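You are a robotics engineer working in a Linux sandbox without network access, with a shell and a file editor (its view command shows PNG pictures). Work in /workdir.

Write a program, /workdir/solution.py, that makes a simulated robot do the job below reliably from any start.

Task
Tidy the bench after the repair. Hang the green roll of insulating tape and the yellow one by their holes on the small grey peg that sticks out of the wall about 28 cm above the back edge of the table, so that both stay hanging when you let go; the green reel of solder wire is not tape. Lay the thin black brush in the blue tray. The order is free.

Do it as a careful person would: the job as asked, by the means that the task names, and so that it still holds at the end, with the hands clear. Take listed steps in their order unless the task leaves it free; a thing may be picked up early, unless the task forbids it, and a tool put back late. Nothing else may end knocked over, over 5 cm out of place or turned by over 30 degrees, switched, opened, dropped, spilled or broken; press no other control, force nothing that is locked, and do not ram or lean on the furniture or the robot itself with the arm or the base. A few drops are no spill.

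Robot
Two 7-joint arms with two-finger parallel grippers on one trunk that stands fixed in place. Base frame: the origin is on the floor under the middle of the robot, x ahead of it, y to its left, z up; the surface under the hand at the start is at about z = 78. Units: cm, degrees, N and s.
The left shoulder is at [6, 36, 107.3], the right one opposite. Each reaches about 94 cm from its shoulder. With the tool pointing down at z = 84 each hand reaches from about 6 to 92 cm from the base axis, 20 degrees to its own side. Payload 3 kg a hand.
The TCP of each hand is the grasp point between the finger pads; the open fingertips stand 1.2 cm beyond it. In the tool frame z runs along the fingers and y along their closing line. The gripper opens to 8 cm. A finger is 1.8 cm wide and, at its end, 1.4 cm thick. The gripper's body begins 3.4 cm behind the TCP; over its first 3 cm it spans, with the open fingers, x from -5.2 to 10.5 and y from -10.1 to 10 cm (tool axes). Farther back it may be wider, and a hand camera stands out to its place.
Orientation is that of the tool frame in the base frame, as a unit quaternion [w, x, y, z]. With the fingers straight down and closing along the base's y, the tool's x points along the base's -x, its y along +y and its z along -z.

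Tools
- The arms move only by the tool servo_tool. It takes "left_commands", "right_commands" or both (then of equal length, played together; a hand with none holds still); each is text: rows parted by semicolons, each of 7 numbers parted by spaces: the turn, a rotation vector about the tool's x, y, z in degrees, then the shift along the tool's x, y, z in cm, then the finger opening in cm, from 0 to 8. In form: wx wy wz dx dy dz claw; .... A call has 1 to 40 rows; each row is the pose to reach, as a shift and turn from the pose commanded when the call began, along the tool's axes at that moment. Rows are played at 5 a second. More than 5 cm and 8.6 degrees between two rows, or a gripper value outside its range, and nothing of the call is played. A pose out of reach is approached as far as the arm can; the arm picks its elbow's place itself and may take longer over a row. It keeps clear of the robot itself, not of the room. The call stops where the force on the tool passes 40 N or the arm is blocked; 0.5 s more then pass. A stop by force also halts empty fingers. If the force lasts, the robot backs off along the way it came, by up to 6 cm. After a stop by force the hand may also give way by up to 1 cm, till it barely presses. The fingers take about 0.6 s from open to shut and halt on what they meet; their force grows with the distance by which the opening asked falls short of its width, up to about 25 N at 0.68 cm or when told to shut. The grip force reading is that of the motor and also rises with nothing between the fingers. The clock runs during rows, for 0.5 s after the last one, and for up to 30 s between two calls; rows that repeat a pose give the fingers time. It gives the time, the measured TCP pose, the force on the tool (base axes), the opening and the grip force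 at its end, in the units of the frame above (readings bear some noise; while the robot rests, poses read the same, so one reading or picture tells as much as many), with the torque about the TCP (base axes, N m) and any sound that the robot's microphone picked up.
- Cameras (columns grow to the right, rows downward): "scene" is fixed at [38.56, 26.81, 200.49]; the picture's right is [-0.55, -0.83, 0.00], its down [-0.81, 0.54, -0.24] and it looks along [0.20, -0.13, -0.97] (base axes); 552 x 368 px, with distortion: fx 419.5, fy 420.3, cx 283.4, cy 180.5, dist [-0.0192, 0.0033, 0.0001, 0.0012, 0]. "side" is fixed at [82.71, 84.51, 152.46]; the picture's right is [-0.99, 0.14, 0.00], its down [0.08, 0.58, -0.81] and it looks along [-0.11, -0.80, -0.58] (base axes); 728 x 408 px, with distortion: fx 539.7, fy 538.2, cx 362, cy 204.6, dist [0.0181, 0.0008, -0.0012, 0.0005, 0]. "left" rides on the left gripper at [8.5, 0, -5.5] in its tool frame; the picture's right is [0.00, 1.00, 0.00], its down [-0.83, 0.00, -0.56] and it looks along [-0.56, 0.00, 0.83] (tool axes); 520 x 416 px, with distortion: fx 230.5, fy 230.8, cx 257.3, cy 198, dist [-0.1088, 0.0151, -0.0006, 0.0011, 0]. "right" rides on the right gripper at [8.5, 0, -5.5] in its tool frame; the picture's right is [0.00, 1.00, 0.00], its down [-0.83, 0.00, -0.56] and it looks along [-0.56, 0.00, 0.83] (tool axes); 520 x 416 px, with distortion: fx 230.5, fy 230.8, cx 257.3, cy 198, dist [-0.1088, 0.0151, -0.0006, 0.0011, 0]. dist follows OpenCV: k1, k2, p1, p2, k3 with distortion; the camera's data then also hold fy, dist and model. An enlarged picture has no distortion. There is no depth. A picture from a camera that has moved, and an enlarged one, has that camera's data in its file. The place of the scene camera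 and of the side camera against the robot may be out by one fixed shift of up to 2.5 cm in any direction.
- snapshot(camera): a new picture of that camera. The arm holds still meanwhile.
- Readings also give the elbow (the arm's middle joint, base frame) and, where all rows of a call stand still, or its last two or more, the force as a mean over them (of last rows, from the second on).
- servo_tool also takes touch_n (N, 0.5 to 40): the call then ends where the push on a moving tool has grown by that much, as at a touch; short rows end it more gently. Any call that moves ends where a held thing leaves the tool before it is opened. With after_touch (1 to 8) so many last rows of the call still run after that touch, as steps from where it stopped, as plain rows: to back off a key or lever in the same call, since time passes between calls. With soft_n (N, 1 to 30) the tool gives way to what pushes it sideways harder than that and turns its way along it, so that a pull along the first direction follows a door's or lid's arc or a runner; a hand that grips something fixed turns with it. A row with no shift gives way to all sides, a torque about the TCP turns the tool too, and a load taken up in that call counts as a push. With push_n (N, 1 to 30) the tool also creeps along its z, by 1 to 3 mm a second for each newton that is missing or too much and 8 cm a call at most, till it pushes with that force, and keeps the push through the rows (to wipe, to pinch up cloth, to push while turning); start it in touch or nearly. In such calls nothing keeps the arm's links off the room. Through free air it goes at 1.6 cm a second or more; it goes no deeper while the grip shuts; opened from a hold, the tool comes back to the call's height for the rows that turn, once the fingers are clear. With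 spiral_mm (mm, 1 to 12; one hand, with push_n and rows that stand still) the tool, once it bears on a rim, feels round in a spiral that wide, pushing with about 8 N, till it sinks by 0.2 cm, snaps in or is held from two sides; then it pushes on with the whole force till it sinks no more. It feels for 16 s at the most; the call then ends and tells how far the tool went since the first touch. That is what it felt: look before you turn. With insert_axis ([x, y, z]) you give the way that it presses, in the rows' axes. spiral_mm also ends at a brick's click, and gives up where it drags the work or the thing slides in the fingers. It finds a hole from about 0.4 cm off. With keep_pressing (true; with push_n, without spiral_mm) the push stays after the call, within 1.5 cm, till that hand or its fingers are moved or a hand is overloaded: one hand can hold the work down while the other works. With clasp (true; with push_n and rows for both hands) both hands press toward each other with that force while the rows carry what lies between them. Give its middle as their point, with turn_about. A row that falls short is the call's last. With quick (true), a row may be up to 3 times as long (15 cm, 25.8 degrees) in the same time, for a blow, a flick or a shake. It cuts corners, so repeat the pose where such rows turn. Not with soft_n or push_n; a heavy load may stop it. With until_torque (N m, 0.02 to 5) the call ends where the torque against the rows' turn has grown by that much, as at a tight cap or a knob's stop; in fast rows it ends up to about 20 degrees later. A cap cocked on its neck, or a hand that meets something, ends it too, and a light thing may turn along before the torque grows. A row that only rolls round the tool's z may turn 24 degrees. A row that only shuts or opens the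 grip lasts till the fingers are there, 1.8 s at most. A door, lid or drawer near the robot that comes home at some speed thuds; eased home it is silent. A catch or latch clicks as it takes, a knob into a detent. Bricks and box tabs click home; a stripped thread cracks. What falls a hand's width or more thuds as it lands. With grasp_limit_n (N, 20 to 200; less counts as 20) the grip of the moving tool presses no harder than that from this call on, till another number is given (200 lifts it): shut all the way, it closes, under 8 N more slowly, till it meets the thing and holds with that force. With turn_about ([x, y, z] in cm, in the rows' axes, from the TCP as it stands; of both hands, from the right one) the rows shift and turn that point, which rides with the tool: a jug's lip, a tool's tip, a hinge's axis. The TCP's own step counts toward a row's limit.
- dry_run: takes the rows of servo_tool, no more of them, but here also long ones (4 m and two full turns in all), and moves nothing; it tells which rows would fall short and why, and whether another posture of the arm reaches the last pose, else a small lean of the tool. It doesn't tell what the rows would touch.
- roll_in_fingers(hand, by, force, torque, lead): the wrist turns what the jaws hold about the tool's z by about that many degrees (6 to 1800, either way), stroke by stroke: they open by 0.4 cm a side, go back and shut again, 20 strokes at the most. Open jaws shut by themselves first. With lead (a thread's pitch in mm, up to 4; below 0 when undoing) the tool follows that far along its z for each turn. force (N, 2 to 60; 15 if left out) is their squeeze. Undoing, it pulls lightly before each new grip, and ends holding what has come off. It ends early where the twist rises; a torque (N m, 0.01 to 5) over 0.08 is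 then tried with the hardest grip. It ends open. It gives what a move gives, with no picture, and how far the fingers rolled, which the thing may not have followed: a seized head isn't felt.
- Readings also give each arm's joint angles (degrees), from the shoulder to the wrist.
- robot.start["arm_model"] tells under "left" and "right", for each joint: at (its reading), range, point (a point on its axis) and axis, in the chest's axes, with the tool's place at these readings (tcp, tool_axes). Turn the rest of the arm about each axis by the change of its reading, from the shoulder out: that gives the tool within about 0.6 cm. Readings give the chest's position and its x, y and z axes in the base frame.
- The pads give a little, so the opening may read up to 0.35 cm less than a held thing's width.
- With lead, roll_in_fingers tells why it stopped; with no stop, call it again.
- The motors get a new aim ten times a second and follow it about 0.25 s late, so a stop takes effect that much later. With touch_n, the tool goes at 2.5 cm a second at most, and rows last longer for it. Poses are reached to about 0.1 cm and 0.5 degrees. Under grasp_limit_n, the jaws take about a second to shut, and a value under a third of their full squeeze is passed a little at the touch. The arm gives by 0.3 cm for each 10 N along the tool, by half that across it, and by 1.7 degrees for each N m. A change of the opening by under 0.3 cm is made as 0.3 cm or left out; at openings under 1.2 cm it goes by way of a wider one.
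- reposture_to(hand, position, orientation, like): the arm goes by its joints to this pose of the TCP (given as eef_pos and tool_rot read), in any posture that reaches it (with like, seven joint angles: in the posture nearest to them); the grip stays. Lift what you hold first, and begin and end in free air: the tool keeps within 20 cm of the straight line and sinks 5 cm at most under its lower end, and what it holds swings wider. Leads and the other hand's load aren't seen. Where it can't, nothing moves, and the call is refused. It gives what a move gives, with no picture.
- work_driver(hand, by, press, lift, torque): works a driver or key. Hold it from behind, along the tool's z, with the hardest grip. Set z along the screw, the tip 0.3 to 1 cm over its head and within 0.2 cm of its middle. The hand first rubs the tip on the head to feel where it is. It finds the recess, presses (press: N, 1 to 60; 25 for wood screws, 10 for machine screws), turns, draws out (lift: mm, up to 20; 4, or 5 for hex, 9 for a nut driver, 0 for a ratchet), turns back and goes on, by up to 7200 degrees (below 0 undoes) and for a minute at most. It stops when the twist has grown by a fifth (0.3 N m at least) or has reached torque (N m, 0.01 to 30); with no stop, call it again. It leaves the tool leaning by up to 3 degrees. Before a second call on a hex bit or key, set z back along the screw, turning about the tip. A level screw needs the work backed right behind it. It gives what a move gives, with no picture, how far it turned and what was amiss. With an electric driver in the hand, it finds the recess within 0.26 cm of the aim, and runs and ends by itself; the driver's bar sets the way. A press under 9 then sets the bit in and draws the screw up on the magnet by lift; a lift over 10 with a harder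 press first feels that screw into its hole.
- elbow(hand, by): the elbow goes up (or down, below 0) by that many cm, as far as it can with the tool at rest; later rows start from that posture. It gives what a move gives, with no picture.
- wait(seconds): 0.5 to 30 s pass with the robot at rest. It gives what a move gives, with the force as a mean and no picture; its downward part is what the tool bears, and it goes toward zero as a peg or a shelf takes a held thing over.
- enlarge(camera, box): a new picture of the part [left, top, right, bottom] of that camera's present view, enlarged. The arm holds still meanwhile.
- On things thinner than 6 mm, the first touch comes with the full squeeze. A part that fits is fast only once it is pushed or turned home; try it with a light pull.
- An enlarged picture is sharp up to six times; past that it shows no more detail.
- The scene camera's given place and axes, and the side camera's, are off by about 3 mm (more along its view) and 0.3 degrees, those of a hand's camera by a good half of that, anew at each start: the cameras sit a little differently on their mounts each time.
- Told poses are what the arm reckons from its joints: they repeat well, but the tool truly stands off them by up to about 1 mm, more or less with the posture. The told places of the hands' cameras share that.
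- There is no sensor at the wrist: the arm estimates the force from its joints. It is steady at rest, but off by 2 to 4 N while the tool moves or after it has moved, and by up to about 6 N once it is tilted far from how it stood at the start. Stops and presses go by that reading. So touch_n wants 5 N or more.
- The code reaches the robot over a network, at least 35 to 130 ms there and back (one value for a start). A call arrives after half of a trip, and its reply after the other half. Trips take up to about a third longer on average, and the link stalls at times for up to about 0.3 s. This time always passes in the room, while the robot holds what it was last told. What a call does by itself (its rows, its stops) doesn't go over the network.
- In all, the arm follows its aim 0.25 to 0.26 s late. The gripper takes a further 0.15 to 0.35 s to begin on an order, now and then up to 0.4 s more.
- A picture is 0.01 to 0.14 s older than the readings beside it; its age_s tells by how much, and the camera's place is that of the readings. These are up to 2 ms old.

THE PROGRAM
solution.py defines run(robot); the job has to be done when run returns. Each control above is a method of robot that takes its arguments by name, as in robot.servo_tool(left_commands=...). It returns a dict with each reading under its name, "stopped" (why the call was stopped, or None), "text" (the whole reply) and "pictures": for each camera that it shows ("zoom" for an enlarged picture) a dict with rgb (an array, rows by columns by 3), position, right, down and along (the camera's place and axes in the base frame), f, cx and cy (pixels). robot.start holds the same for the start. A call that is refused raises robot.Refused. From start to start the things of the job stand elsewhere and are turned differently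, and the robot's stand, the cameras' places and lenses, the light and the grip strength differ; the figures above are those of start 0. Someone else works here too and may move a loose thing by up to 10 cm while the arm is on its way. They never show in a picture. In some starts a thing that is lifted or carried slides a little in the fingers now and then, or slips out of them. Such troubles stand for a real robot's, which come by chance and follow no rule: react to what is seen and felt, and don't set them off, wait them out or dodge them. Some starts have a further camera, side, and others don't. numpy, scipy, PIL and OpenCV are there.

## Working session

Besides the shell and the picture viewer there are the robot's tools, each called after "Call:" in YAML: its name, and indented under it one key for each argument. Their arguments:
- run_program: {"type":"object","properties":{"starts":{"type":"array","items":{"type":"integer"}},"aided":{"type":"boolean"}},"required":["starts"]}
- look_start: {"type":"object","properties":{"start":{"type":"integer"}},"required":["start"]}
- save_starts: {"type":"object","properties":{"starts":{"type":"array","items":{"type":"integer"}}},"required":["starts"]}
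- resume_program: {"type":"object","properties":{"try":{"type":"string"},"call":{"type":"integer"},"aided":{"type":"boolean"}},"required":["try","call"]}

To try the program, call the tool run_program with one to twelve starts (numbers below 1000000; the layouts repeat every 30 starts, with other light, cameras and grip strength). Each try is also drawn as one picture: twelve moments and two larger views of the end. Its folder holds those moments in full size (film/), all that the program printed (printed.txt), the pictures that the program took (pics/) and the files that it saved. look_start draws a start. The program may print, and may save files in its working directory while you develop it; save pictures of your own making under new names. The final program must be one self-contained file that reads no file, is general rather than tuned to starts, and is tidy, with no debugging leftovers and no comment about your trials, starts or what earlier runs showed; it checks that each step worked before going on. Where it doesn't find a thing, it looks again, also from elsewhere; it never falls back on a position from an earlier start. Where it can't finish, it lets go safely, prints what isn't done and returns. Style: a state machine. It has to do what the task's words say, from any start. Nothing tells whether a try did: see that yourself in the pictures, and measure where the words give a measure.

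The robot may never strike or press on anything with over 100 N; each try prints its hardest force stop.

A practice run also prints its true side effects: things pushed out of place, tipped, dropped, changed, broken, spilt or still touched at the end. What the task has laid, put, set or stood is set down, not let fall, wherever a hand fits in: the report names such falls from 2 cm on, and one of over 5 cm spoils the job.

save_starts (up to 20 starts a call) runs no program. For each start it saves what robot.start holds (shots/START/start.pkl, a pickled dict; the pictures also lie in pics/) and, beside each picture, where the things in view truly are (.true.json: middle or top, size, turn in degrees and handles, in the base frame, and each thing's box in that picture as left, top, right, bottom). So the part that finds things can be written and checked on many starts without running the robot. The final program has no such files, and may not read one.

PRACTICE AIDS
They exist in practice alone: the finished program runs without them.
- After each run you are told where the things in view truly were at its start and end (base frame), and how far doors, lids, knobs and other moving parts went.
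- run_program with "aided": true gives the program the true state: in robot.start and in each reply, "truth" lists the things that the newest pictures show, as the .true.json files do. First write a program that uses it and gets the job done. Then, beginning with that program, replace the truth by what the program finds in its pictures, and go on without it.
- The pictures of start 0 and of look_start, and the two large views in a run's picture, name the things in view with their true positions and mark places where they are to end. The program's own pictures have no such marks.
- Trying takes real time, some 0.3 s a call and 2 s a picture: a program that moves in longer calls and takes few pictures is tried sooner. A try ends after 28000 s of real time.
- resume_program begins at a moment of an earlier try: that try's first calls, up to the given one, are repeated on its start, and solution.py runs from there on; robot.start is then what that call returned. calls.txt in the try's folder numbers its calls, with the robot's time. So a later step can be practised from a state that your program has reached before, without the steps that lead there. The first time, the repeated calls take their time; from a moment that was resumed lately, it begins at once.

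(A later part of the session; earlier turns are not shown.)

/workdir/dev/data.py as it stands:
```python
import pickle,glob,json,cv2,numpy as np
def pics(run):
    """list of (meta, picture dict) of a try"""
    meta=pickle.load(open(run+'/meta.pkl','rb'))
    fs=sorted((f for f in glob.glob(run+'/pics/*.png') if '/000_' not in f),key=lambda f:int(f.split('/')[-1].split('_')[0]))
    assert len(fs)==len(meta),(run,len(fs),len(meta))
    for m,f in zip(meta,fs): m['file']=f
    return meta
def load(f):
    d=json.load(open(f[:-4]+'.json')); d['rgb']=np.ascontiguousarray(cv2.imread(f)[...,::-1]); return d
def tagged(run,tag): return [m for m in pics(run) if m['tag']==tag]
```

```bash
cd /workdir; cat dev/parts/g_job.py
```

```text
# ---------------------------------------------------------------- the state machine

class State(Enum):
    NEXT_TASK = auto()
    FIND_PEG = auto()
    FIND_ROLL = auto()
    GRIP_ROLL = auto()
    CARRY_ROLL = auto()
    HANG_ROLL = auto()
    CHECK_ROLL = auto()
    FIND_TRAY = auto()
    FIND_BRUSH = auto()
    GRIP_BRUSH = auto()
    LAY_BRUSH = auto()
    CHECK_BRUSH = auto()
    RECOVER = auto()
    PUT_DOWN = auto()
    GIVE_UP = auto()
    FINISH = auto()
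    DONE = auto()


@dataclass
class Task:
    """One thing to put away, and what is known about it so far."""
    name: str
    arm: Arm
    colour: str = None         # of a roll; None for the brush
    thing: Thing = None        # where it was last seen or lost
    points: np.ndarray = None  # the surfaces round it
    grip: Plan = None
    held: Thing = None         # how it sits in the tool frame, while the hand has it
    blocked: tuple = ()        # poses at which the hand met something
    laid: bool = False
    done: bool = False
    tries: int = 0
    trouble: str = 'not tried'


class Job:
    """Each state is a method that returns the next state. A setback in any of them leads to RECOVER."""

    MAX_TRIES = 20
    WALL_LOOKOUTS = (38, 22, 6, 54, -10)
    ROLL_LOOKOUTS = ((72, 22), (72, 0), (72, 44), (48, 22), (90, 22), (48, 48), (48, -4), (28, 22))
    TRAY_LOOKOUTS = ((34, -30), (34, -4), (34, -56), (56, -30), (56, -4))
    BRUSH_LOOKOUTS = ((33, 0), (33, -26), (33, 20), (52, 0), (52, -26), (33, -50))
    PEG_VIEWPOINTS = ((20, 0, 12, 35, -45), (15, -1, 4, 58, -90), (21, -4, 0, 48, -60))  # see at_peg

    def __init__(self, robot):
        self.robot = robot
        self.left, self.right = Arm(robot, 'left'), Arm(robot, 'right')
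        self.tasks = [Task('the green roll', self.left, 'green'), Task('the yellow roll', self.left, 'yellow'),
                      Task('the brush', self.right)]
        self.task = None
        self.peg = self.tray = None
        self.tray_bare = self.tray_taken = self.tray_points = None
        self.clearing = None  # where a roll has lain flat, and the surfaces round that place

    def run(self):
        state = State.NEXT_TASK
        while state is not State.DONE:
            try:
                state = getattr(self, state.name.lower())()
            except (Setback, self.robot.Refused) as setback:
                state = self.after_setback(state, setback)

    def after_setback(self, state, setback):
        if state is State.FINISH:
            return State.DONE
        task = self.task
        task.tries, task.trouble = task.tries + getattr(setback, 'COST', 1), str(setback)
        print(f'Setback with {task.name}: {setback}.')
        if state is State.GIVE_UP:
            return State.FINISH
        stuck = state in (State.RECOVER, State.PUT_DOWN) and task.tries > self.MAX_TRIES
        return State.GIVE_UP if stuck else State.RECOVER

    # ---- shared steps

    def next_task(self):
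        task = next((task for task in self.tasks if not task.done and task.tries < self.MAX_TRIES), None)
        if task is None:
            return State.FINISH
        self.task = task
        idle = self.right if task.arm is self.left else self.left
        if idle.pose.off(idle.parked) > 2:
            idle.park()
        if task.colour:
            return State.FIND_ROLL if self.peg else State.FIND_PEG
        return State.FIND_TRAY

    def views_to_search(self, last_seen, lookouts):
        """Views with the place that each is of: where the thing was last, the lookouts, then the fixed cameras."""
        arm, places = self.task.arm, [at_height(lookout, TABLE_Z) for lookout in lookouts]
        for place in ([last_seen.centre] if last_seen else []) + places:
            yield arm.look_from(arm.vantage(place)), place
        for camera in ('scene', 'side'):
            if camera in self.robot.start.get('pictures', {}):
                arm.park()
                yield View(self.robot.snapshot(camera=camera)['pictures'][camera], camera), places[0]

    def choose(self, plans, points, way_in):
        """The plan that keeps the hand clearest, among those that the arm can follow."""
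        task, arm = self.task, self.task.arm
        obstacles, width = obstacles_in(points), 2 * (ROLL_RADIUS if task.colour else HANDLE_RADIUS)
        rated = []
        for plan in plans:
            strain = arm.strain(plan.pose)
            if plan.cost + strain < np.inf:
                near = obstacles[np.linalg.norm((obstacles - plan.pose.at)[:, :2], axis=1) < 18]
                again = sum(max(4 - plan.pose.off(pose), 0) for pose in task.blocked)
                cost = plan.cost + strain + again + crowding(plan.pose, (plan.opening, width), near)
                rated.append(plan._replace(cost=cost))
        beyond_reach = []
        for plan in sorted(rated, key=lambda plan: plan.cost):
            if plan.cost > 18 or len(beyond_reach) > 25:
                break
            if all(plan.pose.off(pose) > 0.8 for pose in beyond_reach):
                if arm.reaches(*way_in(plan.pose), plan.pose):
                    return plan
                beyond_reach.append(plan.pose)
        raise Setback('there is no room within reach for the hand')

    @staticmethod
    def way_down(pose):
        """Where the hand turns, clear of what stands at the back of the bench, and where it starts its way in."""
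        hover = pose.backed(9)
        return Pose(np.array([min(hover.at[0], 76), hover.at[1], hover.at[2] + 6]), pose.axes), hover

    def see(self, guess, **options):
        """The task's thing in a new picture, fitted from a guess."""
        views = [self.task.arm.look()]
        finder = RollFinder(views, self.task.colour) if self.task.colour else BrushFinder(views)
        return finder.fit(guess, **options)

    def see_unmoved(self, leeway):
        """The thing as it lies now, which must be about where it was last seen."""
        last = self.task.thing
        seen = self.see(last, hold_z=1e3, hold_axis=1e4)
        shift = seen.centre - last.centre
        if not self.task.colour:  # the brush's ends may be out of sight, so a shift along it counts for less
            shift -= 0.75 * (shift @ last.axis) * last.axis
        if seen.score < 0.4 * last.score or np.linalg.norm(shift) > leeway:
            raise Setback('it is no longer where it was seen')
        return seen._replace(centre=last.centre + shift)

    def take(self, widths):
        """Closes the fingers on the thing, after seeing from above and from close by that it is still there."""
        task, arm = self.task, self.task.arm
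        arm.opening = task.grip.opening
        turning, hover = self.way_down(task.grip.pose)
        arm.go(turning)
        arm.advance(hover)
        seen = self.see_unmoved(1.2)
        pose = Pose(task.grip.pose.at + (seen.centre - task.thing.centre) * [1, 1, 0], hover.axes)
        task.thing = seen
        short = arm.feel(pose)
        seen = self.see_unmoved(0.7)
        if short > 0.5:
            task.blocked += (pose,)
            raise Setback('the hand met something on its way down')
        task.grip, task.held, task.laid = task.grip._replace(pose=arm.pose), seen.in_tool(arm.pose), False
        arm.jaws(0)
        if not widths[0] < arm.width < widths[1]:
            task.blocked += (pose,)
            self.let_go(task.grip.opening)
            raise Setback('the fingers did not close on it as they should')

    def note_hold(self, **options):
        """Sees how the thing sits in the fingers; tells whether the picture showed it well."""
        task, pose = self.task, self.task.arm.pose
        seen = self.see(task.held.in_base(pose), **options)
        if seen.score > 0.45:
            task.held = seen.in_tool(pose)
        return seen.score > 0.45

    def let_go(self, opening):
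        task, arm = self.task, self.task.arm
        task.thing = task.held.in_base(arm.pose)
        arm.jaws(opening)
        if arm.width < opening - 0.5:
            arm.jaws(opening)
        task.held = None

    def recover(self):
        """Gets the hand out into free air; what it still holds is then put down."""
        task, arm = self.task, self.task.arm
        if task.held:
            arm.jaws(0)
            if arm.width < (1.3 if task.colour else 0.4):
                self.let_go(2.0)
        arm.retreat()
        if task.held:
            return State.PUT_DOWN
        if arm.pose.at[2] < TABLE_Z + 16:
            arm.move(Pose(at_height(arm.pose.at, TABLE_Z + 16), arm.pose.axes))
        if task.colour and self.peg and (not task.thing or np.linalg.norm(task.thing.centre - self.peg.centre) < 10):
            return State.CHECK_ROLL
        if task.tries % 3 == 0:
            arm.park()
        return State.NEXT_TASK

    def put_down(self):
        """Sets the held thing down on the table: the brush where it lay, a roll flat on a bare spot."""
        task, arm = self.task, self.task.arm
        plan = task.grip
        if task.colour:
            near, points = self.clearing
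            plan = self.choose(roll_rests(task.held, points, near), points, self.way_down)
        height = max(arm.pose.at[2], plan.pose.at[2] + 10)
        arm.go(Pose(at_height(arm.pose.at, height), arm.pose.axes), self.way_down(plan.pose)[0])
        arm.advance(plan.pose.backed(6))
        if arm.feel(plan.pose) > 1.8:
            task.blocked += (plan.pose,)
            raise Setback('the hand met something as it put it down')
        self.let_go(plan.opening)
        arm.retreat()
        return State.NEXT_TASK

    def give_up(self):
        """Lowers what the hand still holds until it rests on something, and lets go there."""
        task, arm = self.task, self.task.arm
        if task.held:
            arm.feel(Pose(at_height(arm.pose.at, TABLE_Z + 1.5), arm.pose.axes), touch=8)
            self.let_go(task.grip.opening)
        arm.retreat()
        return State.NEXT_TASK

    def finish(self):
        for task in self.tasks:
            if not task.done:
                print(f'Not done: {task.name} is not put away ({task.trouble}).')
        for arm in (self.left, self.right):
            arm.retreat()
            arm.park()
        return State.DONE

    # ---- the rolls

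    @staticmethod
    def at_peg(peg, out, aside, up, pitch, roll):
        """A pose placed from the peg's flange and facing the wall."""
        yaw = np.degrees(np.arctan2(-peg.axis[1], -peg.axis[0]))
        return Pose(peg_point(peg, out, up) + aside * heading(yaw + 90), orient(yaw, pitch, roll))

    def way_to_peg(self, peg):
        """The hand turns on its side as it rises, so that its camera keeps to the right of the peg."""
        return self.at_peg(peg, 26.5, -4, -3, 25, -45), self.at_peg(peg, 18.5, -2, 3, 50, -90)

    def peg_views(self, peg):
        """Enlarged views of the peg, each from another side."""
        for viewpoint in self.PEG_VIEWPOINTS:
            view = self.left.look_from(self.at_peg(peg, *viewpoint))
            yield enlarged(self.robot, view, peg_point(peg, 4, 0), 7)

    def find_peg(self):
        arm, views = self.left, []
        for y in self.WALL_LOOKOUTS:
            views.append(arm.look_from(Pose(np.array([70.0, y, PEG_Z + 14]), orient(0, 26))))
            guesses = [guess for guess in peg_guesses(views)[:3] if views[-1].sees(guess.centre[None])[0]]
            fits = (fit_peg([enlarged(self.robot, views[-1], peg_point(guess, 3, 0), 7)], guess) for guess in guesses)
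            rough = next((Thing(fit.centre, -X) for fit in fits if fit.score > 0.6), None)
            if rough:
                peg = fit_peg(list(self.peg_views(rough)), rough)
                arm.move(self.way_to_peg(rough)[0])
                if peg.score > 0.6:
                    self.peg = peg
                    return State.FIND_ROLL
        raise NotFound('the peg is not in sight')

    def find_roll(self):
        task, arm = self.task, self.task.arm
        for view, place in self.views_to_search(task.thing, self.ROLL_LOOKOUTS):
            rough = RollFinder([view], task.colour).search(place, 45)
            if rough.score < 0.3:
                continue
            views = arm.look_round(rough.centre)
            roll = RollFinder(views, task.colour).search(rough.centre, 12)
            if roll.score < 0.7 or roll.axis[2] < 0.7:
                slanting = [arm.look_from(arm.vantage(rough.centre, *spot)) for spot in ((7, 14), (20, 0), (7, -14))]
                roll = RollFinder(views[:1] + slanting, task.colour).search(rough.centre, 12)
            if roll.score < 0.55:
                continue
            task.thing, task.points = roll, apart_from_roll(survey(views, roll.centre), roll)
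            lies_well = roll.axis[2] > 0.98 and roll.centre[2] < TABLE_Z + 1.4 and roll.centre[0] < 80
            if lies_well or not self.clearing:
                self.clearing = roll.centre, vacated(task.points, roll.centre)
            return State.GRIP_ROLL
        task.thing = None
        raise NotFound('it is not in sight on the bench')

    def grip_roll(self):
        task = self.task
        task.grip = self.choose(roll_grips(task.thing), task.points, self.way_down)
        self.take(widths=(5.4, 6.7))
        task.arm.retreat(1)
        self.check_roll_hold(1.3)
        task.arm.retreat()
        return State.CARRY_ROLL

    def check_roll_hold(self, depth):
        """The roll must sit square in the fingers, with its middle no further than `depth` beyond the TCP."""
        task = self.task
        if not self.note_hold() or task.arm.width < 5.4:
            raise Setback('it is not seen to be in the fingers as it was gripped')
        centre, axis = task.held.centre, task.held.axis
        if abs(axis[2]) < np.cos(np.radians(24)) or abs(centre[0]) > 1.2 or centre[2] > depth:
            raise Setback('it sits askew or too far out in the fingers to be hung')

    def threading(self, out, up):
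        """The pose that has the held roll's middle this far out from the peg's flange, and this far up."""
        pose = self.at_peg(self.peg, out, 0, up, 70, -90)
        centre = self.task.held.centre
        return Pose(pose.at - pose.axes @ [centre[0], 0, max(centre[2], 0.6)], pose.axes)

    def carry_roll(self):
        arm = self.task.arm
        first, second = self.way_to_peg(self.peg)
        arm.go(first)
        arm.advance(second, self.threading(PEG_TIP[0] + 3.0, PEG_TIP[1] + 1.0))
        self.check_roll_hold(2.3)
        return State.HANG_ROLL

    def hang_roll(self):
        """Passes the hole over the hook, and lets go once the roll is seen to be round the rod."""
        task, arm = self.task, self.task.arm
        arm.advance(self.threading(PEG_TIP[0] + 2.0, PEG_TIP[1] + 0.7))
        if arm.feel(self.threading(PEG_BEND[0], PEG_BEND[1] + 0.1), touch=8, step=0.7) < 0.5:
            arm.feel(self.threading(PEG_BEND[0] - 1.8, -0.25), touch=8, step=0.7)
        self.note_hold()
        if not is_near_rod(self.peg, task.held.in_base(arm.pose), 0.3, HOLE_RADIUS, PEG_BEND[0] - 0.7):
            raise Setback('it did not go onto the peg')
        self.let_go(8.0)
        arm.retreat()
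        return State.CHECK_ROLL

    def check_roll(self):
        """Looks at the peg: the roll must hang from it, and the tape of one hung earlier must show behind."""
        task = self.task
        earlier = [other for other in self.tasks if other.colour and other.done]
        for view in self.peg_views(self.peg):
            task.done = task.done or hangs_on(self.peg, view, task.colour)
            earlier = [other for other in earlier if not shows_on(self.peg, view, other.colour)]
            if task.done and not earlier:
                break
        task.arm.move(self.way_to_peg(self.peg)[0])
        for fallen in earlier + ([] if task.done else [task]):
            fallen.done, fallen.thing = False, Thing(at_height(peg_point(self.peg, 10, 0), TABLE_Z), UP)
        if not task.done:
            raise Setback('it is not seen hanging on the peg')
        return State.NEXT_TASK

    # ---- the brush

    def find_tray(self):
        arm = self.task.arm
        for view, place in self.views_to_search(self.tray, self.TRAY_LOOKOUTS):
            rough = search_tray(view, place, 22)
            if rough.score < 0.45:
                continue
            views = arm.look_round(rough.centre, back=3)
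            tray = search_tray(views[0], rough.centre, 10)
            if tray.score > 0.55:
                self.tray, self.tray_points = tray, survey(views, tray.centre)
                self.tray_bare, self.tray_taken = tray_floor(views[0], tray)
                return State.FIND_BRUSH
        raise NotFound('the tray is not in sight')

    def likeliest_brush(self, view, place, within):
        """Judges the dark bars of a view by enlarged pictures of them."""
        fits = []
        for bar in BrushFinder([view]).bars(place, within):
            fits.append(BrushFinder([enlarged(self.robot, view, bar.centre, 11)]).fit_bar(bar))
            if fits[-1].score > 0.8:
                break
        return best_of(fits)

    def find_brush(self):
        task, arm = self.task, self.task.arm
        for view, place in self.views_to_search(task.thing, self.BRUSH_LOOKOUTS):
            rough = self.likeliest_brush(view, place, 30)
            if rough.score < 0.35:
                continue
            views = arm.look_round(rough.centre)
            brush = BrushFinder(views).search(rough.centre, 10)
            if brush.score < 0.85:
                brush = best_of([brush, self.likeliest_brush(views[0], rough.centre, 10)])
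            if brush.score < 0.5:
                continue
            task.thing = brush
            task.points, self.tray_points, self.tray_taken = (
                apart_from_brush(points, brush)
                for points in (survey(views, brush.centre), self.tray_points, self.tray_taken))
            task.done = task.laid and lies_in(self.tray, brush)
            return State.NEXT_TASK if task.done else State.GRIP_BRUSH
        task.thing = None
        raise NotFound('it is not in sight')

    def grip_brush(self):
        """Takes the brush, unless it lies in the tray already where no hand fits in."""
        task = self.task
        try:
            task.grip = self.choose(brush_grips(task.thing), task.points, self.way_down)
        except Setback:
            if lies_in(self.tray, task.thing):
                return State.CHECK_BRUSH
            raise
        self.take(widths=(0.45, 1.7))
        return State.LAY_BRUSH

    def lay_brush(self):
        """Carries the brush low over the bench, and lets go when it rests on the tray's floor."""
        task, arm = self.task, self.task.arm
        start = arm.pose
        arm.trail.clear()
        arm.go(Pose(at_height(start.at, max(start.at[2] + 3, TABLE_Z + 6.5)), start.axes), step=1.5)
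        self.note_hold(hold_z=3, hold_axis=30)
        plan = self.choose(brush_rests(task.held, self.tray, self.tray_taken), self.tray_points,
                           lambda pose: [pose.raised(5)])
        height = carrying_height(task.held, start.at, plan.pose.at, np.vstack([task.points, self.tray_points]))
        arm.go(Pose(at_height(start.at, max(height, arm.pose.at[2])), start.axes),
               Pose(at_height(plan.pose.at, height), plan.pose.axes))
        if not floor_unchanged(arm.look(), arm.pose, self.tray_bare, self.tray_taken):
            raise Setback('the tray is no longer where it was seen')
        if arm.feel(plan.pose, touch=8, step=1.0) > 1.8:
            task.blocked += (plan.pose,)
            raise Setback('the hand met something on its way into the tray')
        self.let_go(plan.opening)
        task.laid = True
        arm.retreat()
        return State.CHECK_BRUSH

    def check_brush(self):
        task, arm = self.task, self.task.arm
        view = arm.look_from(arm.vantage(self.tray.centre, back=3))
        tray = search_tray(view, self.tray.centre, 10)
        finder = BrushFinder([enlarged(self.robot, view, task.thing.centre, 11)])
        brush = finder.fit(task.thing, hold_z=1e3, hold_axis=1e5)
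        task.done = tray.score > 0.55 and brush.score > 0.6 and lies_in(tray, brush)
        if not task.done:
            raise Setback('it is not seen lying in the tray')
        return State.NEXT_TASK


def run(robot):
    Job(robot).run()
```

```bash
cd /workdir; cat dev/parts/c_peg.py dev/parts/d_brush.py dev/parts/e_cloud.py
```

```text
# ---------------------------------------------------------------- the peg

def wall_spots(view):
    """Rays to the small dark spots that stand alone on plain, pale wall, each with a mark."""
    shade = np.log(cv2.GaussianBlur(view.rgb[..., 0], (0, 0), 2.5) + 5)
    around = np.stack([np.roll(shade, np.round(19 * out[:2]).astype(int), (0, 1)) for out in ring(UP, 16)])
    contrast = np.percentile(around, 25, axis=0) - shade
    peaks = (contrast == ndimage.maximum_filter(contrast, 21)) & (contrast > 0.06) & (view.clear > 0)
    spots = []
    for v, u in np.argwhere(peaks):
        window = np.s_[max(v - 40, 0):v + 41, max(u - 40, 0):u + 41]
        patch = view.rgb[window][view.clear[window] > 0] + 5
        wall = np.median(patch, axis=0)
        plain = np.mean(np.abs(np.log(patch / wall)).max(1) < 0.25)
        if plain > 0.8 and wall.min() > 0.65 * wall.max():
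            spots.append((view.rays([u, v]), min(contrast[v, u], 0.3) * (plain - 0.75)))
    return spots


def peg_guesses(views):
    """Spots at about the peg's height on which two views agree, the likeliest first."""
    guesses = []
    for (one, spots), (other, more) in itertools.combinations([(view, wall_spots(view)) for view in views], 2):
        for (a, a_mark), (b, b_mark) in itertools.product(spots, more):
            lengths = np.linalg.lstsq(np.stack([a, -b], 1), other.eye - one.eye, rcond=None)[0]
            p, q = one.eye + lengths[0] * a, other.eye + lengths[1] * b
            gap, off = np.linalg.norm(p - q), abs(p[2] - PEG_Z)
            if gap < 0.9 and off < 5 and 15 < lengths.min() and lengths.max() < 70 and angle(a, b) > 8:
                guesses.append(Thing((p + q) / 2, -X, min(a_mark, b_mark) / (1 + gap + off / 2)))
    return sorted(guesses, key=lambda guess: -guess.score)


def peg_point(peg, out, up):
    return peg.centre + out * peg.axis + up * UP


def peg_outline(centre, axis, eye):
    peg = Thing(centre, axis)
    root, bend, tip = peg_point(peg, 1.0, 0.06), peg_point(peg, *PEG_BEND), peg_point(peg, *PEG_TIP)
    return np.vstack([centre + FLANGE_RADIUS * ring(axis, 36), rod_sides(root, bend, ROD_RADIUS, eye, 12),
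                      rod_sides(bend, tip, ROD_RADIUS, eye, 7), tip + ROD_RADIUS * ring(tip - bend, 8)])


def edge_distance(view):
    """Pixels to the nearest sharp edge; soft shadows have none."""
    shade = cv2.GaussianBlur(np.log(view.rgb + 5), (0, 0), 1.5)
    dx, dy = (np.int16(np.clip(cv2.Sobel(shade, cv2.CV_32F, *d) * 1250, -3e4, 3e4)) for d in ((1, 0), (0, 1)))
    edges = cv2.Canny(dx, dy, 70, 160, L2gradient=True)
    return np.minimum(cv2.distanceTransform(255 - edges, cv2.DIST_L2, cv2.DIST_MASK_PRECISE), 300)


def fit_peg(views, guess):
    """The peg's flange and direction, from enlarged views round a guess that may be 2 cm off."""
    fields = [(view, edge_distance(view)) for view in views]
    shifts = np.array(list(itertools.product(np.arange(-2.5, 2.6, 0.25), *[np.arange(-1.5, 1.6, 0.25)] * 2)))
    cost = np.zeros(len(shifts))
    for view, field in fields:
        points = peg_outline(guess.centre, guess.axis, view.eye) + shifts[:, None]
        distance = np.where(view.sees(points), view.sample(field, points) * view.pixel_size(guess.centre), 1)
        cost += np.minimum(distance, 0.3).mean(1)
    start = Thing(guess.centre + shifts[np.argmin(cost)], guess.axis)
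    peg = fit_outline(peg_outline, start, fields, hold_axis=3e3, reach=0.4)
    marks = [outline_match(peg_outline(peg.centre, peg.axis, view.eye), view, field, 0.08) for view, field in fields]
    return peg._replace(score=float(np.mean(marks)))


def is_near_rod(peg, roll, up, within, length):
    """Whether a roll's middle is close to a line this far above the peg's rod, and no further out than `length`."""
    out = (roll.centre - peg.centre) @ peg.axis
    return bool(out < length and np.linalg.norm(roll.centre - peg_point(peg, out, up)) < within)


def hangs_on(peg, view, colour):
    """Whether a view shows the roll hanging by its hole, behind the hook's tip."""
    finder = RollFinder([view], colour)
    roll = best_of(finder.fit(Thing(peg_point(peg, out, -PEG_SAG), peg.axis)) for out in (2, 4, 5.5))
    return roll.score > 0.45 and is_near_rod(peg, roll, -PEG_SAG, 1.2, PEG_TIP[0])


def shows_on(peg, view, colour):
    """Whether a view shows tape of this colour round the peg, where nothing else could hold it up."""
    rims = [peg_point(peg, out, -PEG_SAG) + 2.8 * ring(peg.axis, 40) for out in np.arange(0.5, 6, 0.5)]
    return view.share(RollFinder([view], colour).masks(view)[0], np.vstack(rims)) > 0.03


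# ---------------------------------------------------------------- the brush

def brush_parts(centre, axis, eye):
    """The outline of the brush's handle, of its head, and of its two ends."""
    tail, neck, nose = (centre + along * axis for along in (-BRUSH_HALF, BRUSH_NECK, BRUSH_HALF))
    across = np.linspace(-0.3, 0.3, 5)[:, None] * unit(np.cross(axis, eye - centre))
    return (rod_sides(tail + 0.3 * axis, neck - 0.4 * axis, HANDLE_RADIUS, eye, 22),
            rod_sides(neck + 0.4 * axis, nose - 0.3 * axis, HEAD_RADIUS, eye, 10),
            np.vstack([tail + across, nose + across]))


class BrushFinder(Finder):
    """Finds the brush: a straight black bar of the right length with a wider head. Its axis runs to the head."""

    @staticmethod
    def masks(view):
        blueness, light = view.blueness(), view.rgb.mean(-1)
        light = light / max(np.median(light[view.clear > 0]), 1) if view.clear.any() else light
        return [(blueness > -0.2) & (blueness < blue) & (light < bright)
                for blue, bright in ((0.12, 0.9), (0.11, 1.4), (0.06, 0.75))]

    @staticmethod
    def outline(centre, axis, eye):
        return np.vstack(brush_parts(centre, axis, eye))

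    @staticmethod
    def rate(brush, view, field):
        """How well a view shows the brush against a blue ground (0 to 1), and how much that view counts."""
        spine = brush.centre + np.linspace(0.4 - BRUSH_HALF, BRUSH_HALF - 0.4, 40)[:, None] * brush.axis
        seen = view.sees(spine).mean()
        if seen < 0.3:
            return 0.0, 0.0
        handle, head, ends = (outline_match(part, view, field, slack) for part, slack in
                              zip(brush_parts(brush.centre, brush.axis, view.eye), (0.1, 0.1, 0.5)))
        flanks = np.split(rod_sides(spine[0], spine[-1], 1.3, view.eye, 20), 2)
        apart = min(view.share((view.blueness() > 0.1) & (field > 0), flank) for flank in flanks)
        shape = (0.5 * handle + 0.25 * head + 0.25 * ends) ** 1.5
        return view.share(field < 0, spine) ** 2 * shape * min(0.6 + apart, 1.0), seen

    def bars(self, near, within, count=4):
        """The places on the table that look most like a lone black bar."""
        view, field = self.field_sets[0][0]
        grid = at_height(near, TABLE_Z + BRUSH_HEIGHT) + square(within + BRUSH_HALF, 0.25)
        black = view.sample(np.float32(field < 0) * view.clear, grid)
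        offsets, yaws, responses = square(BRUSH_HALF + 2, 0.25), np.arange(0, 180, 3), []
        for yaw in yaws:
            along, across = np.abs(offsets @ heading(yaw)), np.abs(offsets @ heading(yaw + 90))
            parts = ((1.0, (along < BRUSH_HALF) & (across < 0.45)),
                     (-0.9, (along < BRUSH_HALF) & (np.abs(across - 1.3) < 0.4)),
                     (-0.3, (np.abs(along - BRUSH_HALF - 0.9) < 0.6) & (across < 0.6)))
            responses.append(cv2.filter2D(black, -1, np.float32(sum(w * part / part.sum() for w, part in parts)),
                                          borderType=cv2.BORDER_CONSTANT))
        best, which = np.max(responses, 0), np.argmax(responses, 0)
        peaks = (best == ndimage.maximum_filter(best, 25)) & (best > 0.25)
        bars = [Thing(grid[i, j], heading(yaws[which[i, j]]), best[i, j]) for i, j in np.argwhere(peaks)]
        return sorted(bars, key=lambda bar: -bar.score)[:count]

    def fit_bar(self, bar):
        """The brush where a bar was seen: lying on the table, or else propped on something."""
        best = best_of(self.fit(bar._replace(axis=way * bar.axis), hold_z=1e3, hold_axis=1e5) for way in (1, -1))
        if best.score > 0.85 or len(self.views) == 1:
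            return best
        raised = [Thing(self.along_sight(bar.centre, TABLE_Z + height), way * bar.axis)
                  for height in (1.0, 2.5, 4.5) for way in (1, -1)]
        free = best_of(self.fit(guess) for guess in raised)
        return free if free.score > best.score + 0.04 and free.centre[2] > TABLE_Z + BRUSH_HEIGHT else best

    def search(self, near, within):
        return best_of(self.fit_bar(bar) for bar in self.bars(near, within))


# ---------------------------------------------------------------- the tray

def tray_axes(tray):
    """Columns: across the tray, along it, and up."""
    return np.stack([tray.axis, np.cross(UP, tray.axis), UP], 1)


def match_tray(view, near, within, yaws, step):
    """The best place for the tray's rim: plain blue inside it, and the patterned cloth just outside."""
    offsets = np.abs(square(TRAY_HALF[1] + 2, step)[..., :2]) - TRAY_HALF
    inside = offsets.max(-1) < -0.5
    blue = np.float32(view.blueness() > 0.15) * view.clear
    trays = []
    for yaw in yaws:
        grid = at_height(near, TABLE_Z + TRAY_RIM) + square(within + TRAY_HALF[1] + 2, step) @ turn(UP, yaw).T
        shade = cv2.GaussianBlur(np.log(view.sample(view.rgb, grid).mean(-1) + 10), (0, 0), 0.2 / step)
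        rough = [np.clip(np.abs(slope) / 0.15, 0, 1) for slope in np.gradient(shade, step)]
        layers = [(view.sample(blue, grid) * (1 - np.maximum(*rough)), inside / inside.sum())]
        for run in (0, 1):
            beyond = offsets[..., 1 - run]
            band = (np.abs(beyond) < 1.3) & (offsets[..., run] < -2)
            layers.append((rough[run], band * np.clip(beyond / step, -1, 1) / band.sum()))
        response = sum(cv2.filter2D(np.float32(layer), -1, np.float32(kernel), borderType=cv2.BORDER_CONSTANT)
                       for layer, kernel in layers)
        peak = np.unravel_index(np.argmax(response), response.shape)
        trays.append(Thing(grid[peak], heading(yaw), float(response[peak])))
    return best_of(trays)


def search_tray(view, near, within):
    rough = match_tray(view, near, within, np.arange(-90, 90, 6), 0.4)
    yaw = np.degrees(np.arctan2(rough.axis[1], rough.axis[0]))
    return match_tray(view, rough.centre, 2, yaw + np.arange(-5, 6), 0.15)


# ---------------------------------------------------------------- what stands round a thing

def survey(views, near, half=21.0, step=0.2):
    """Points on the surfaces round a place, found where views from different spots look alike."""
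    def texture(view, points):
        shade = view.sample(view.rgb.mean(-1), points)
        shade = np.tanh((shade - cv2.GaussianBlur(shade, (0, 0), 1.5)) / 3)
        return shade, cv2.GaussianBlur(shade * shade, (0, 0), 1.8) + 0.03

    first, heights = views[0], TABLE_Z + np.arange(-1.0, 15, 0.33)
    table = at_height(near, TABLE_Z) + square(half, step)
    drift = (table - first.eye) / (TABLE_Z - first.eye[2])
    shade, power = texture(first, table)
    likeness = []
    for z in heights:
        layer, marks = table + drift * (z - TABLE_Z), []
        for view in views[1:]:
            other, other_power = texture(view, layer)
            mark = cv2.GaussianBlur(shade * other, (0, 0), 1.8) / np.sqrt(power * other_power)
            marks.append(np.where(view.sees(layer), mark, 0.3))
        likeness.append(np.sort(marks, 0)[1:].mean(0))
    likeness = ndimage.gaussian_filter(np.array(likeness), (0.6, 0.7, 0.7))
    level = likeness[1:-1].argmax(0) + 1
    below, best, above = (np.take_along_axis(likeness, level[None] + k, 0)[0] for k in (-1, 0, 1))
    rival = np.where(np.abs(np.arange(len(heights))[:, None, None] - level) > 5, likeness, -1).max(0)
    z = heights[level] + 0.33 * np.clip((above - below) / np.maximum(4 * best - 2 * (above + below), 1e-3), -0.5, 0.5)
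    sure = first.sees(table) & (best > 0.45) & (best > rival + 0.12)
    without_specks = cv2.filterSpeckles(np.int16(np.where(sure, 10 * z, 0)), 0, 50, 4)[0]
    sure = (without_specks > 0) & (np.abs(z - ndimage.median_filter(z, 7)) < 0.5)
    points = (table + drift * (z - TABLE_Z)[..., None])[sure]
    low = points[points[:, 2] < TABLE_Z + 0.6, 2]
    return points + UP * (TABLE_Z - np.median(low)) if len(low) > 500 else points


def obstacles_in(points):
    """The points that stand above the table; what rises to the survey's top is taken to go on upward."""
    tall = points[points[:, 2] > TABLE_Z + 12]
    return np.vstack([points[points[:, 2] > TABLE_Z + 0.4]] + [tall + rise * UP for rise in (4, 8, 12)])


def apart_from_roll(points, roll):
    along = (points - roll.centre) @ roll.axis
    out = np.linalg.norm(points - roll.centre - along[:, None] * roll.axis, axis=1)
    return points[(out > ROLL_RADIUS + 0.6) | (np.abs(along) > ROLL_HALF + 0.9)]


def apart_from_brush(points, brush):
    along = np.clip((points - brush.centre) @ brush.axis, -BRUSH_HALF, BRUSH_HALF)
    return points[np.linalg.norm(points - brush.centre - along[:, None] * brush.axis, axis=1) > 1.25]


def vacated(points, place):
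    """The surfaces once the roll has left this place, with a block wherever the survey found nothing."""
    points = np.vstack([points, at_height(place, TABLE_Z) + square(ROLL_RADIUS, 0.2).reshape(-1, 3)])
    cells = at_height(place, TABLE_Z + 8) + square(27, 0.6).reshape(-1, 3)
    return np.vstack([points, cells[cKDTree(points[:, :2]).query(cells[:, :2])[0] > 2.0]])


def lowest_corner(pose, boxes):
    return pose.at[2] + (boxes * pose.axes[2]).min(1).sum(1).min()


def crowding(pose, openings, obstacles):
    """How hard the hand, coming in along its z, would run into things; about 1 for a graze."""
    fingers = np.vstack([finger_boxes(opening) for opening in openings])
    if lowest_corner(pose, fingers) < TABLE_Z + 0.1 or lowest_corner(pose, BODY_BOXES) < TABLE_Z + 1:
        return np.inf
    local, cost = pose.to_tool(obstacles), 0.0
    for boxes, margin, weight in ((fingers, 0.5, 0.02), (BODY_BOXES, 1.0, 0.03)):
        low, high = boxes[:, :1], boxes[:, 1:]
        close = local[np.all(local < boxes.max((0, 1)) + margin, axis=1)]
        gap = np.maximum((close - high).max(-1), (low - close)[..., :2].max(-1)).min(0)
        cost += weight * np.sum(np.clip(1 - gap / margin, 0, 2) ** 2)
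    return cost


# ---------------------------------------------------------------- ways to grip and to set down

class Plan(NamedTuple):
    """A pose at which to grip or let go, the opening to use there, and what speaks against it."""
    pose: Pose
    opening: float
    cost: float


def axes_from(closing, pointing):
    return np.stack([np.cross(closing, pointing), closing, pointing], 1)


def lifted_clear(pose, floor, opening):
    """The pose, raised as far as the fingertips need to clear a floor."""
    return pose.raised(max(floor + 0.2 - lowest_corner(pose, finger_boxes(opening)), 0))


def roll_grips(roll):
    """Grips across the roll's outside. Those along its axis leave the hole free for the peg."""
    for closing, lean in itertools.product(ring(roll.axis, 24), range(-90, 91, 15)):
        pointing = turn(closing, lean) @ -roll.axis
        slant = angle(pointing, -UP)
        if slant > 46:
            continue
        for depth in (0.3, 0.6, 1.0, 1.35):
            pose = lifted_clear(Pose(roll.centre - depth * pointing, axes_from(closing, pointing)), TABLE_Z, 8)
            shallow = pose.to_tool(roll.centre)[2] - 0.55
            cost = 0.03 * min(abs(lean), 45) + 1.5 * (abs(lean) > 15) + 0.015 * slant
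            cost += shallow + 3 * max(shallow, 0) ** 2
            if shallow < 0.9:
                yield Plan(pose, 8.0, cost)
                yield Plan(pose, 7.3, cost + 0.4)


def roll_rests(held, points, near):
    """Poses that set a held roll down on bare table, as flat as the hand can."""
    spots = (at_height(near, TABLE_Z) + square(12, 1.5)).reshape(-1, 3)
    table = points[np.abs(points[:, 2] - TABLE_Z) < 0.4]
    room = cKDTree(np.vstack([obstacles_in(points), 1e3 * X])[:, :2]).query(spots[:, :2], k=6)[0][:, -1]
    bare = cKDTree(table[:, :2]).query_ball_point(spots[:, :2], 5.0, return_length=True) / 1960
    costs = np.maximum(6.5 - room, 0) + 4 * np.maximum(0.8 - bare, 0) + 0.05 * np.linalg.norm(spots - near, axis=1)
    for spot in np.argsort(costs)[:4]:
        for yaw, pitch in itertools.product(range(-120, 121, 30), (0, 15, 30, 42, -15, -30)):
            axes = orient(yaw, pitch)
            upright = abs((axes @ held.axis)[2])
            height = ROLL_HALF * upright + ROLL_RADIUS * np.sqrt(max(1 - upright ** 2, 0)) + 0.15
            pose = lifted_clear(Pose(spots[spot] + height * UP - axes @ held.centre, axes), TABLE_Z, 8)
            if upright > 0.4:
                yield Plan(pose, 8.0, costs[spot] + height + 0.01 * abs(pitch))


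def brush_grips(brush):
    """Grips across the handle, square to it, near the brush's middle."""
    level = unit(np.cross(UP, brush.axis))
    pointing = unit(np.cross(level, brush.axis))
    for way, along, depth in itertools.product((1, -1), (0.5, 2.3, -1.5, -3.5), (0.6, 1.0)):
        at = brush.centre + along * brush.axis - depth * pointing
        pose = lifted_clear(Pose(at, axes_from(way * level, pointing)), TABLE_Z, 4)
        for opening in (3.6, 2.2):
            yield Plan(pose, opening, 0.25 * abs(along - 0.5) + 2 * (depth - 0.6) + 0.4 * (opening < 3))


def tray_floor(view, tray):
    """Points on the tray's floor: those that are bare, and those on which something lies."""
    offsets = square(TRAY_HALF[1], 0.2)
    grid = at_height(tray.centre, TABLE_Z + TRAY_FLOOR) + offsets @ tray_axes(tray).T
    inside = np.all(np.abs(offsets[..., :2]) < TRAY_HALF - 1.5, axis=-1) & view.sees(grid)
    blueness = view.sample(view.blueness(), grid)
    taken = ndimage.binary_opening(blueness < 0.55 * np.median(blueness[inside]), iterations=1)
    return grid[inside & ~taken], grid[inside & taken]


def brush_rests(held, tray, taken):
    """Poses that lay a held brush on the tray's floor, with it and the fingers clear of walls and contents."""
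    def wall_room(points):
        return (TRAY_HALF - 0.4 - np.abs((points - tray.centre) @ tray_axes(tray))[..., :2]).min(-1)

    contents = cKDTree(np.vstack([taken, 1e3 * X])[:, :2])
    spine = held.centre + np.linspace(-BRUSH_HALF, BRUSH_HALF, 13)[:, None] * held.axis
    tips, knuckles = (np.array([[x, y, 0] for x in (-0.9, 0.9) for y in (-out, out)]) for out in (2.4, 3.3))
    height = TABLE_Z + TRAY_FLOOR + 1.35
    spots = (at_height(tray.centre, height) + square(10, 0.4) @ tray_axes(tray).T).reshape(-1, 1, 3)
    for yaw in range(0, 360, 15):
        axes = tray_axes(tray) @ orient(yaw)
        brush_at, tips_at, knuckles_at = (spots + part @ axes.T for part in (spine, tips, knuckles))
        walls = np.minimum(wall_room(brush_at).min(1) - 1.2, wall_room(knuckles_at).min(1))
        things = np.minimum(contents.query(brush_at[..., :2])[0].min(1) - HEAD_RADIUS,
                            contents.query(tips_at[..., :2])[0].min(1))
        costs = np.where(walls > 0.3, 2 * np.clip(1.1 - walls, 0, 1) + 2 * np.clip(0.9 - things, 0, 1.5), np.inf)
        costs += 0.02 * np.linalg.norm(spots[:, 0] - tray.centre, axis=1)
        for _ in range(3):
            best = np.argmin(costs)
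            yield Plan(Pose(spots[best, 0], axes), 1.9, costs[best])
            costs[np.linalg.norm(spots[:, 0] - spots[best], axis=1) < 4] = np.inf


def carrying_height(held, start, end, points):
    """The lowest height of the TCP at which the held brush clears the tray's rim and all else on its way."""
    track = cKDTree(np.linspace(start, end, 30)[:, :2])
    heights = np.sort(np.append(points[track.query(points[:, :2])[0] < BRUSH_HALF + 1, 2], TABLE_Z))
    hang = max(held.centre[2] + BRUSH_HALF * abs(held.axis[2]) + HEAD_RADIUS, 1.2)
    return max(heights[-25:][0], TABLE_Z + TRAY_RIM + 0.3) + hang + 1.2


def floor_unchanged(view, hand, bare, taken):
    """Whether, to both sides of the held brush, the tray's floor is still blue where it was bare and only there."""
    def blue_share(points, otherwise):
        points = points[np.abs(unit(points - view.eye) @ hand.axes[:, 1]) > 0.2]
        enough = len(points) > 150 and view.sees(points).sum() > 150
        return view.share(view.blueness() > 0.15, points) if enough else otherwise

    return blue_share(bare, 1) > 0.88 and blue_share(taken, 0) < 0.35


def lies_in(tray, brush):
    ends = (brush.centre + np.outer((-BRUSH_HALF, BRUSH_HALF), brush.axis) - tray.centre) @ tray_axes(tray)
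    return bool(np.all(np.abs(ends[:, :2]) < TRAY_HALF - 0.2) and np.all(ends[:, 2] < -0.8))
```

```bash
cd /workdir; cat dev/hook.py dev/hook2.py dev/tst.py dev/ed.py dev/lg.sh; ls runs; ls runs/010
```

```text
# ---- development hook (not part of the final program) ----
import pickle as _pickle
_inner_run = run
_META = []
_TAG = ['']


def _log(*a):
    with open('log.txt', 'a') as f:
        f.write(' '.join(str(x) for x in a) + '\n')


class _Proxy:
    def __init__(self, robot):
        self._r = robot; self.start = robot.start; self.Refused = robot.Refused; self._seen = None; self._last = robot.start; self._n = 0
        self._truth(robot.start)

    def _truth(self, r):
        cur = [(t['name'][:4], t.get('centre', t.get('top')), t['yaw'], t.get('tilt')) for t in r.get('truth') or [] if t['name'] in ('insulating tape', 'anti-static brush', 'parts tray')]
        if cur and cur != self._seen:
            _log('      truth', ' '.join(f'{n}{c}/{y:.0f}/{t}' for n, c, y, t in cur if not self._seen or (n, c, y, t) not in self._seen)); self._seen = cur

    def __getattr__(self, name):
        def call(**kw):
            self._n += 1
            try:
                r = getattr(self._r, name)(**kw)
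            except self.Refused as e:
                _log(f'  #{self._n}', name, 'REFUSED', e); raise
            if 'left_eef_pos' in r:
                self._last = r
            if name in ('snapshot', 'enlarge'):
                L = self._last
                _META.append(dict(n=self._n, name=name, camera=kw['camera'], tag=_TAG[0], truth=r.get('truth'), **{k: L[k] for k in L if k.endswith(('eef_pos', 'tool_rot', '_width'))}))
                _pickle.dump(_META, open('meta.pkl', 'wb'))
            elif name == 'dry_run':
                if 'every row' not in r['text']: _log(f'  #{self._n} dry', r['text'][:200])
            else:
                for h in ('left', 'right'):
                    if h + '_commands' in kw or kw.get('hand') == h:
                        extra = [l for l in r['text'].split('\n') if not l.startswith(('left', 'right', 'chest', 't:', 'stopped'))]
                        _log(f'  #{self._n}', name[:5], h[0], r['t'], r[h + '_eef_pos'], 'w', r[h + '_width'], [round(a) for a in r[h + '_joint angles']], 'F', r[h + '_force'], (r['stopped'] or '')[:110], *extra)
            self._truth(r)
            return r
        return call


def run(robot):
    _inner_run(_Proxy(robot))

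_job_run = Job.run
def _wrap(name):
    f = getattr(Job, name)
    def g(self, *a, **k):
        if name.upper() in State.__members__:
            _TAG[0] = name; _log('STATE', name, self.task.name if self.task else '')
        r = f(self, *a, **k)
        if name == 'see': _log('   see', np.round(r.centre, 2), np.round(r.axis, 2), round(r.score, 2), 'tool', np.round(self.task.arm.pose.to_tool(r.centre), 2))
        if name == 'choose': _log('   plan', np.round(r.pose.at, 2), 'yaw', round(np.degrees(np.arctan2(-r.pose.axes[0, 1], r.pose.axes[1, 1]))), 'z', np.round(r.pose.axes[:, 2], 2), r.opening, 'cost', round(r.cost, 2))
        if name == 'after_setback': _log('!! SETBACK', a[0].name, a[1])
        if name in ('find_roll', 'find_brush') and self.task.thing: _log('   found', np.round(self.task.thing.centre, 2), np.round(self.task.thing.axis, 2), round(self.task.thing.score, 2))
        if name == 'find_peg': _log('   peg', np.round(self.peg.centre, 2), np.round(self.peg.axis, 3), round(self.peg.score, 2))
        if name == 'find_tray': _log('   tray', np.round(self.tray.centre, 2), np.round(self.tray.axis, 3), round(self.tray.score, 2))
        if name == 'finish': _log('RESULT', [(t.done, t.tries) for t in self.tasks])
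        return r
    setattr(Job, name, g)
for _n in [s.name.lower() for s in State if s.name != 'DONE'] + ['see', 'choose', 'after_setback']: _wrap(_n)
import sys,glob,time,json,pickle; sys.path.insert(0,'/workdir/dev')
from data import *; from mont import mont
for f in sorted(glob.glob('/workdir/dev/parts/*.py')): exec(compile(open(f).read(),f,'exec'))
np.set_printoptions(precision=2,suppress=True,linewidth=220)
RUNS=[f'/workdir/runs/006_start{s}' for s in [4]+list(range(9,20))]
_g={}
def q2R(q): return Rotation.from_quat([*q[1:],q[0]]).as_matrix()
def V(m):
    cam=m['camera']; run=m['file'].split('/pics/')[0]
    if cam not in ('left','right'): return View(load(m['file']),cam)
    if (run,cam) not in _g: _g[run,cam]=white_gain(load(sorted(glob.glob(f'{run}/pics/*_{cam}.png'))[0]))
    return View(load(m['file']),cam,_g[run,cam],HP(m),m[cam+'_width'])
def HP(m): return Pose(np.array(m[m['camera']+'_eef_pos']),q2R(m[m['camera']+'_tool_rot']))
def TR(m,name): return [t for t in m['truth'] or [] if t['name']==name]
def draw(v,ptsets,mask=None):
    im=np.clip(v.rgb*(0.5+0.5*v.clear[...,None]),0,255).astype(np.uint8)[...,::-1].copy()
    if mask is not None: im[mask&~ndimage.binary_erosion(mask)]=(255,255,255)
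    for P in ptsets:
        for u in v.project(P): cv2.circle(im,(int(round(u[0])),int(round(u[1]))),1,(255,0,255),-1)
    return im
def showcloud(C,c,v,half=20,res=.08):
    g=at_height(c,78)+square(half,res); im=v.sample(v.rgb,g).clip(0,255).astype(np.uint8)[...,::-1].copy(); o=(im*.35).astype(np.uint8)
    cm=cv2.applyColorMap(np.arange(256,dtype=np.uint8)[None],cv2.COLORMAP_TURBO)[0]
    for p in C[np.argsort(C[:,2])]:
        i,j=((p[:2]-g[0,0,:2])/res).round().astype(int); cv2.rectangle(o,(j-1,i-1),(j+1,i+1),cm[int(np.clip(np.sqrt(max(p[2]-77.9,0)/10)*255,0,255))].tolist(),-1)
    return [im,o]
P='/workdir/dev/parts/'
A,B,C,D,E,F,G=(P+n+'.py' for n in ('a_base','b_roll','c_peg','d_brush','e_cloud','f_arm','g_job'))
def sub(f, a, b):
    s=open(f).read(); assert s.count(a)==1, (f,s.count(a),a); open(f,'w').write(s.replace(a,b))
def between(f, a, b, new):
    s=open(f).read(); i=s.index(a); j=s.index(b,i); open(f,'w').write(s[:i]+new+s[j:])
#!/bin/bash
# lg.sh run [from-pattern] : compact log (no plain look moves)
awk '/^STATE/{s=$2} !( (s ~ /find_|check_/) && /servo/ && !/stopped/ )' /workdir/runs/$1/log.txt | sed -E 's/ \[(-?[0-9]+, ){6}-?[0-9]+\]//; s/ +/ /g' | cut -c1-170
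002_start0
003_start0
003_start10
004_start0
005_start1
005_start2
005_start3
005_start4
005_start5
005_start6
005_start7
005_start8
006_start10
006_start11
006_start12
006_start13
006_start14
006_start15
006_start16
006_start17
006_start18
006_start19
006_start4
006_start9
007_start0
008_start1
008_start12
008_start15
008_start2
008_start4
008_start8
009_start15
010_start13
010_start19
010_start3
010_start34
010_start44
010_start5
010_start6
010_start7ls: cannot access 'runs/010': No such file or directory
```

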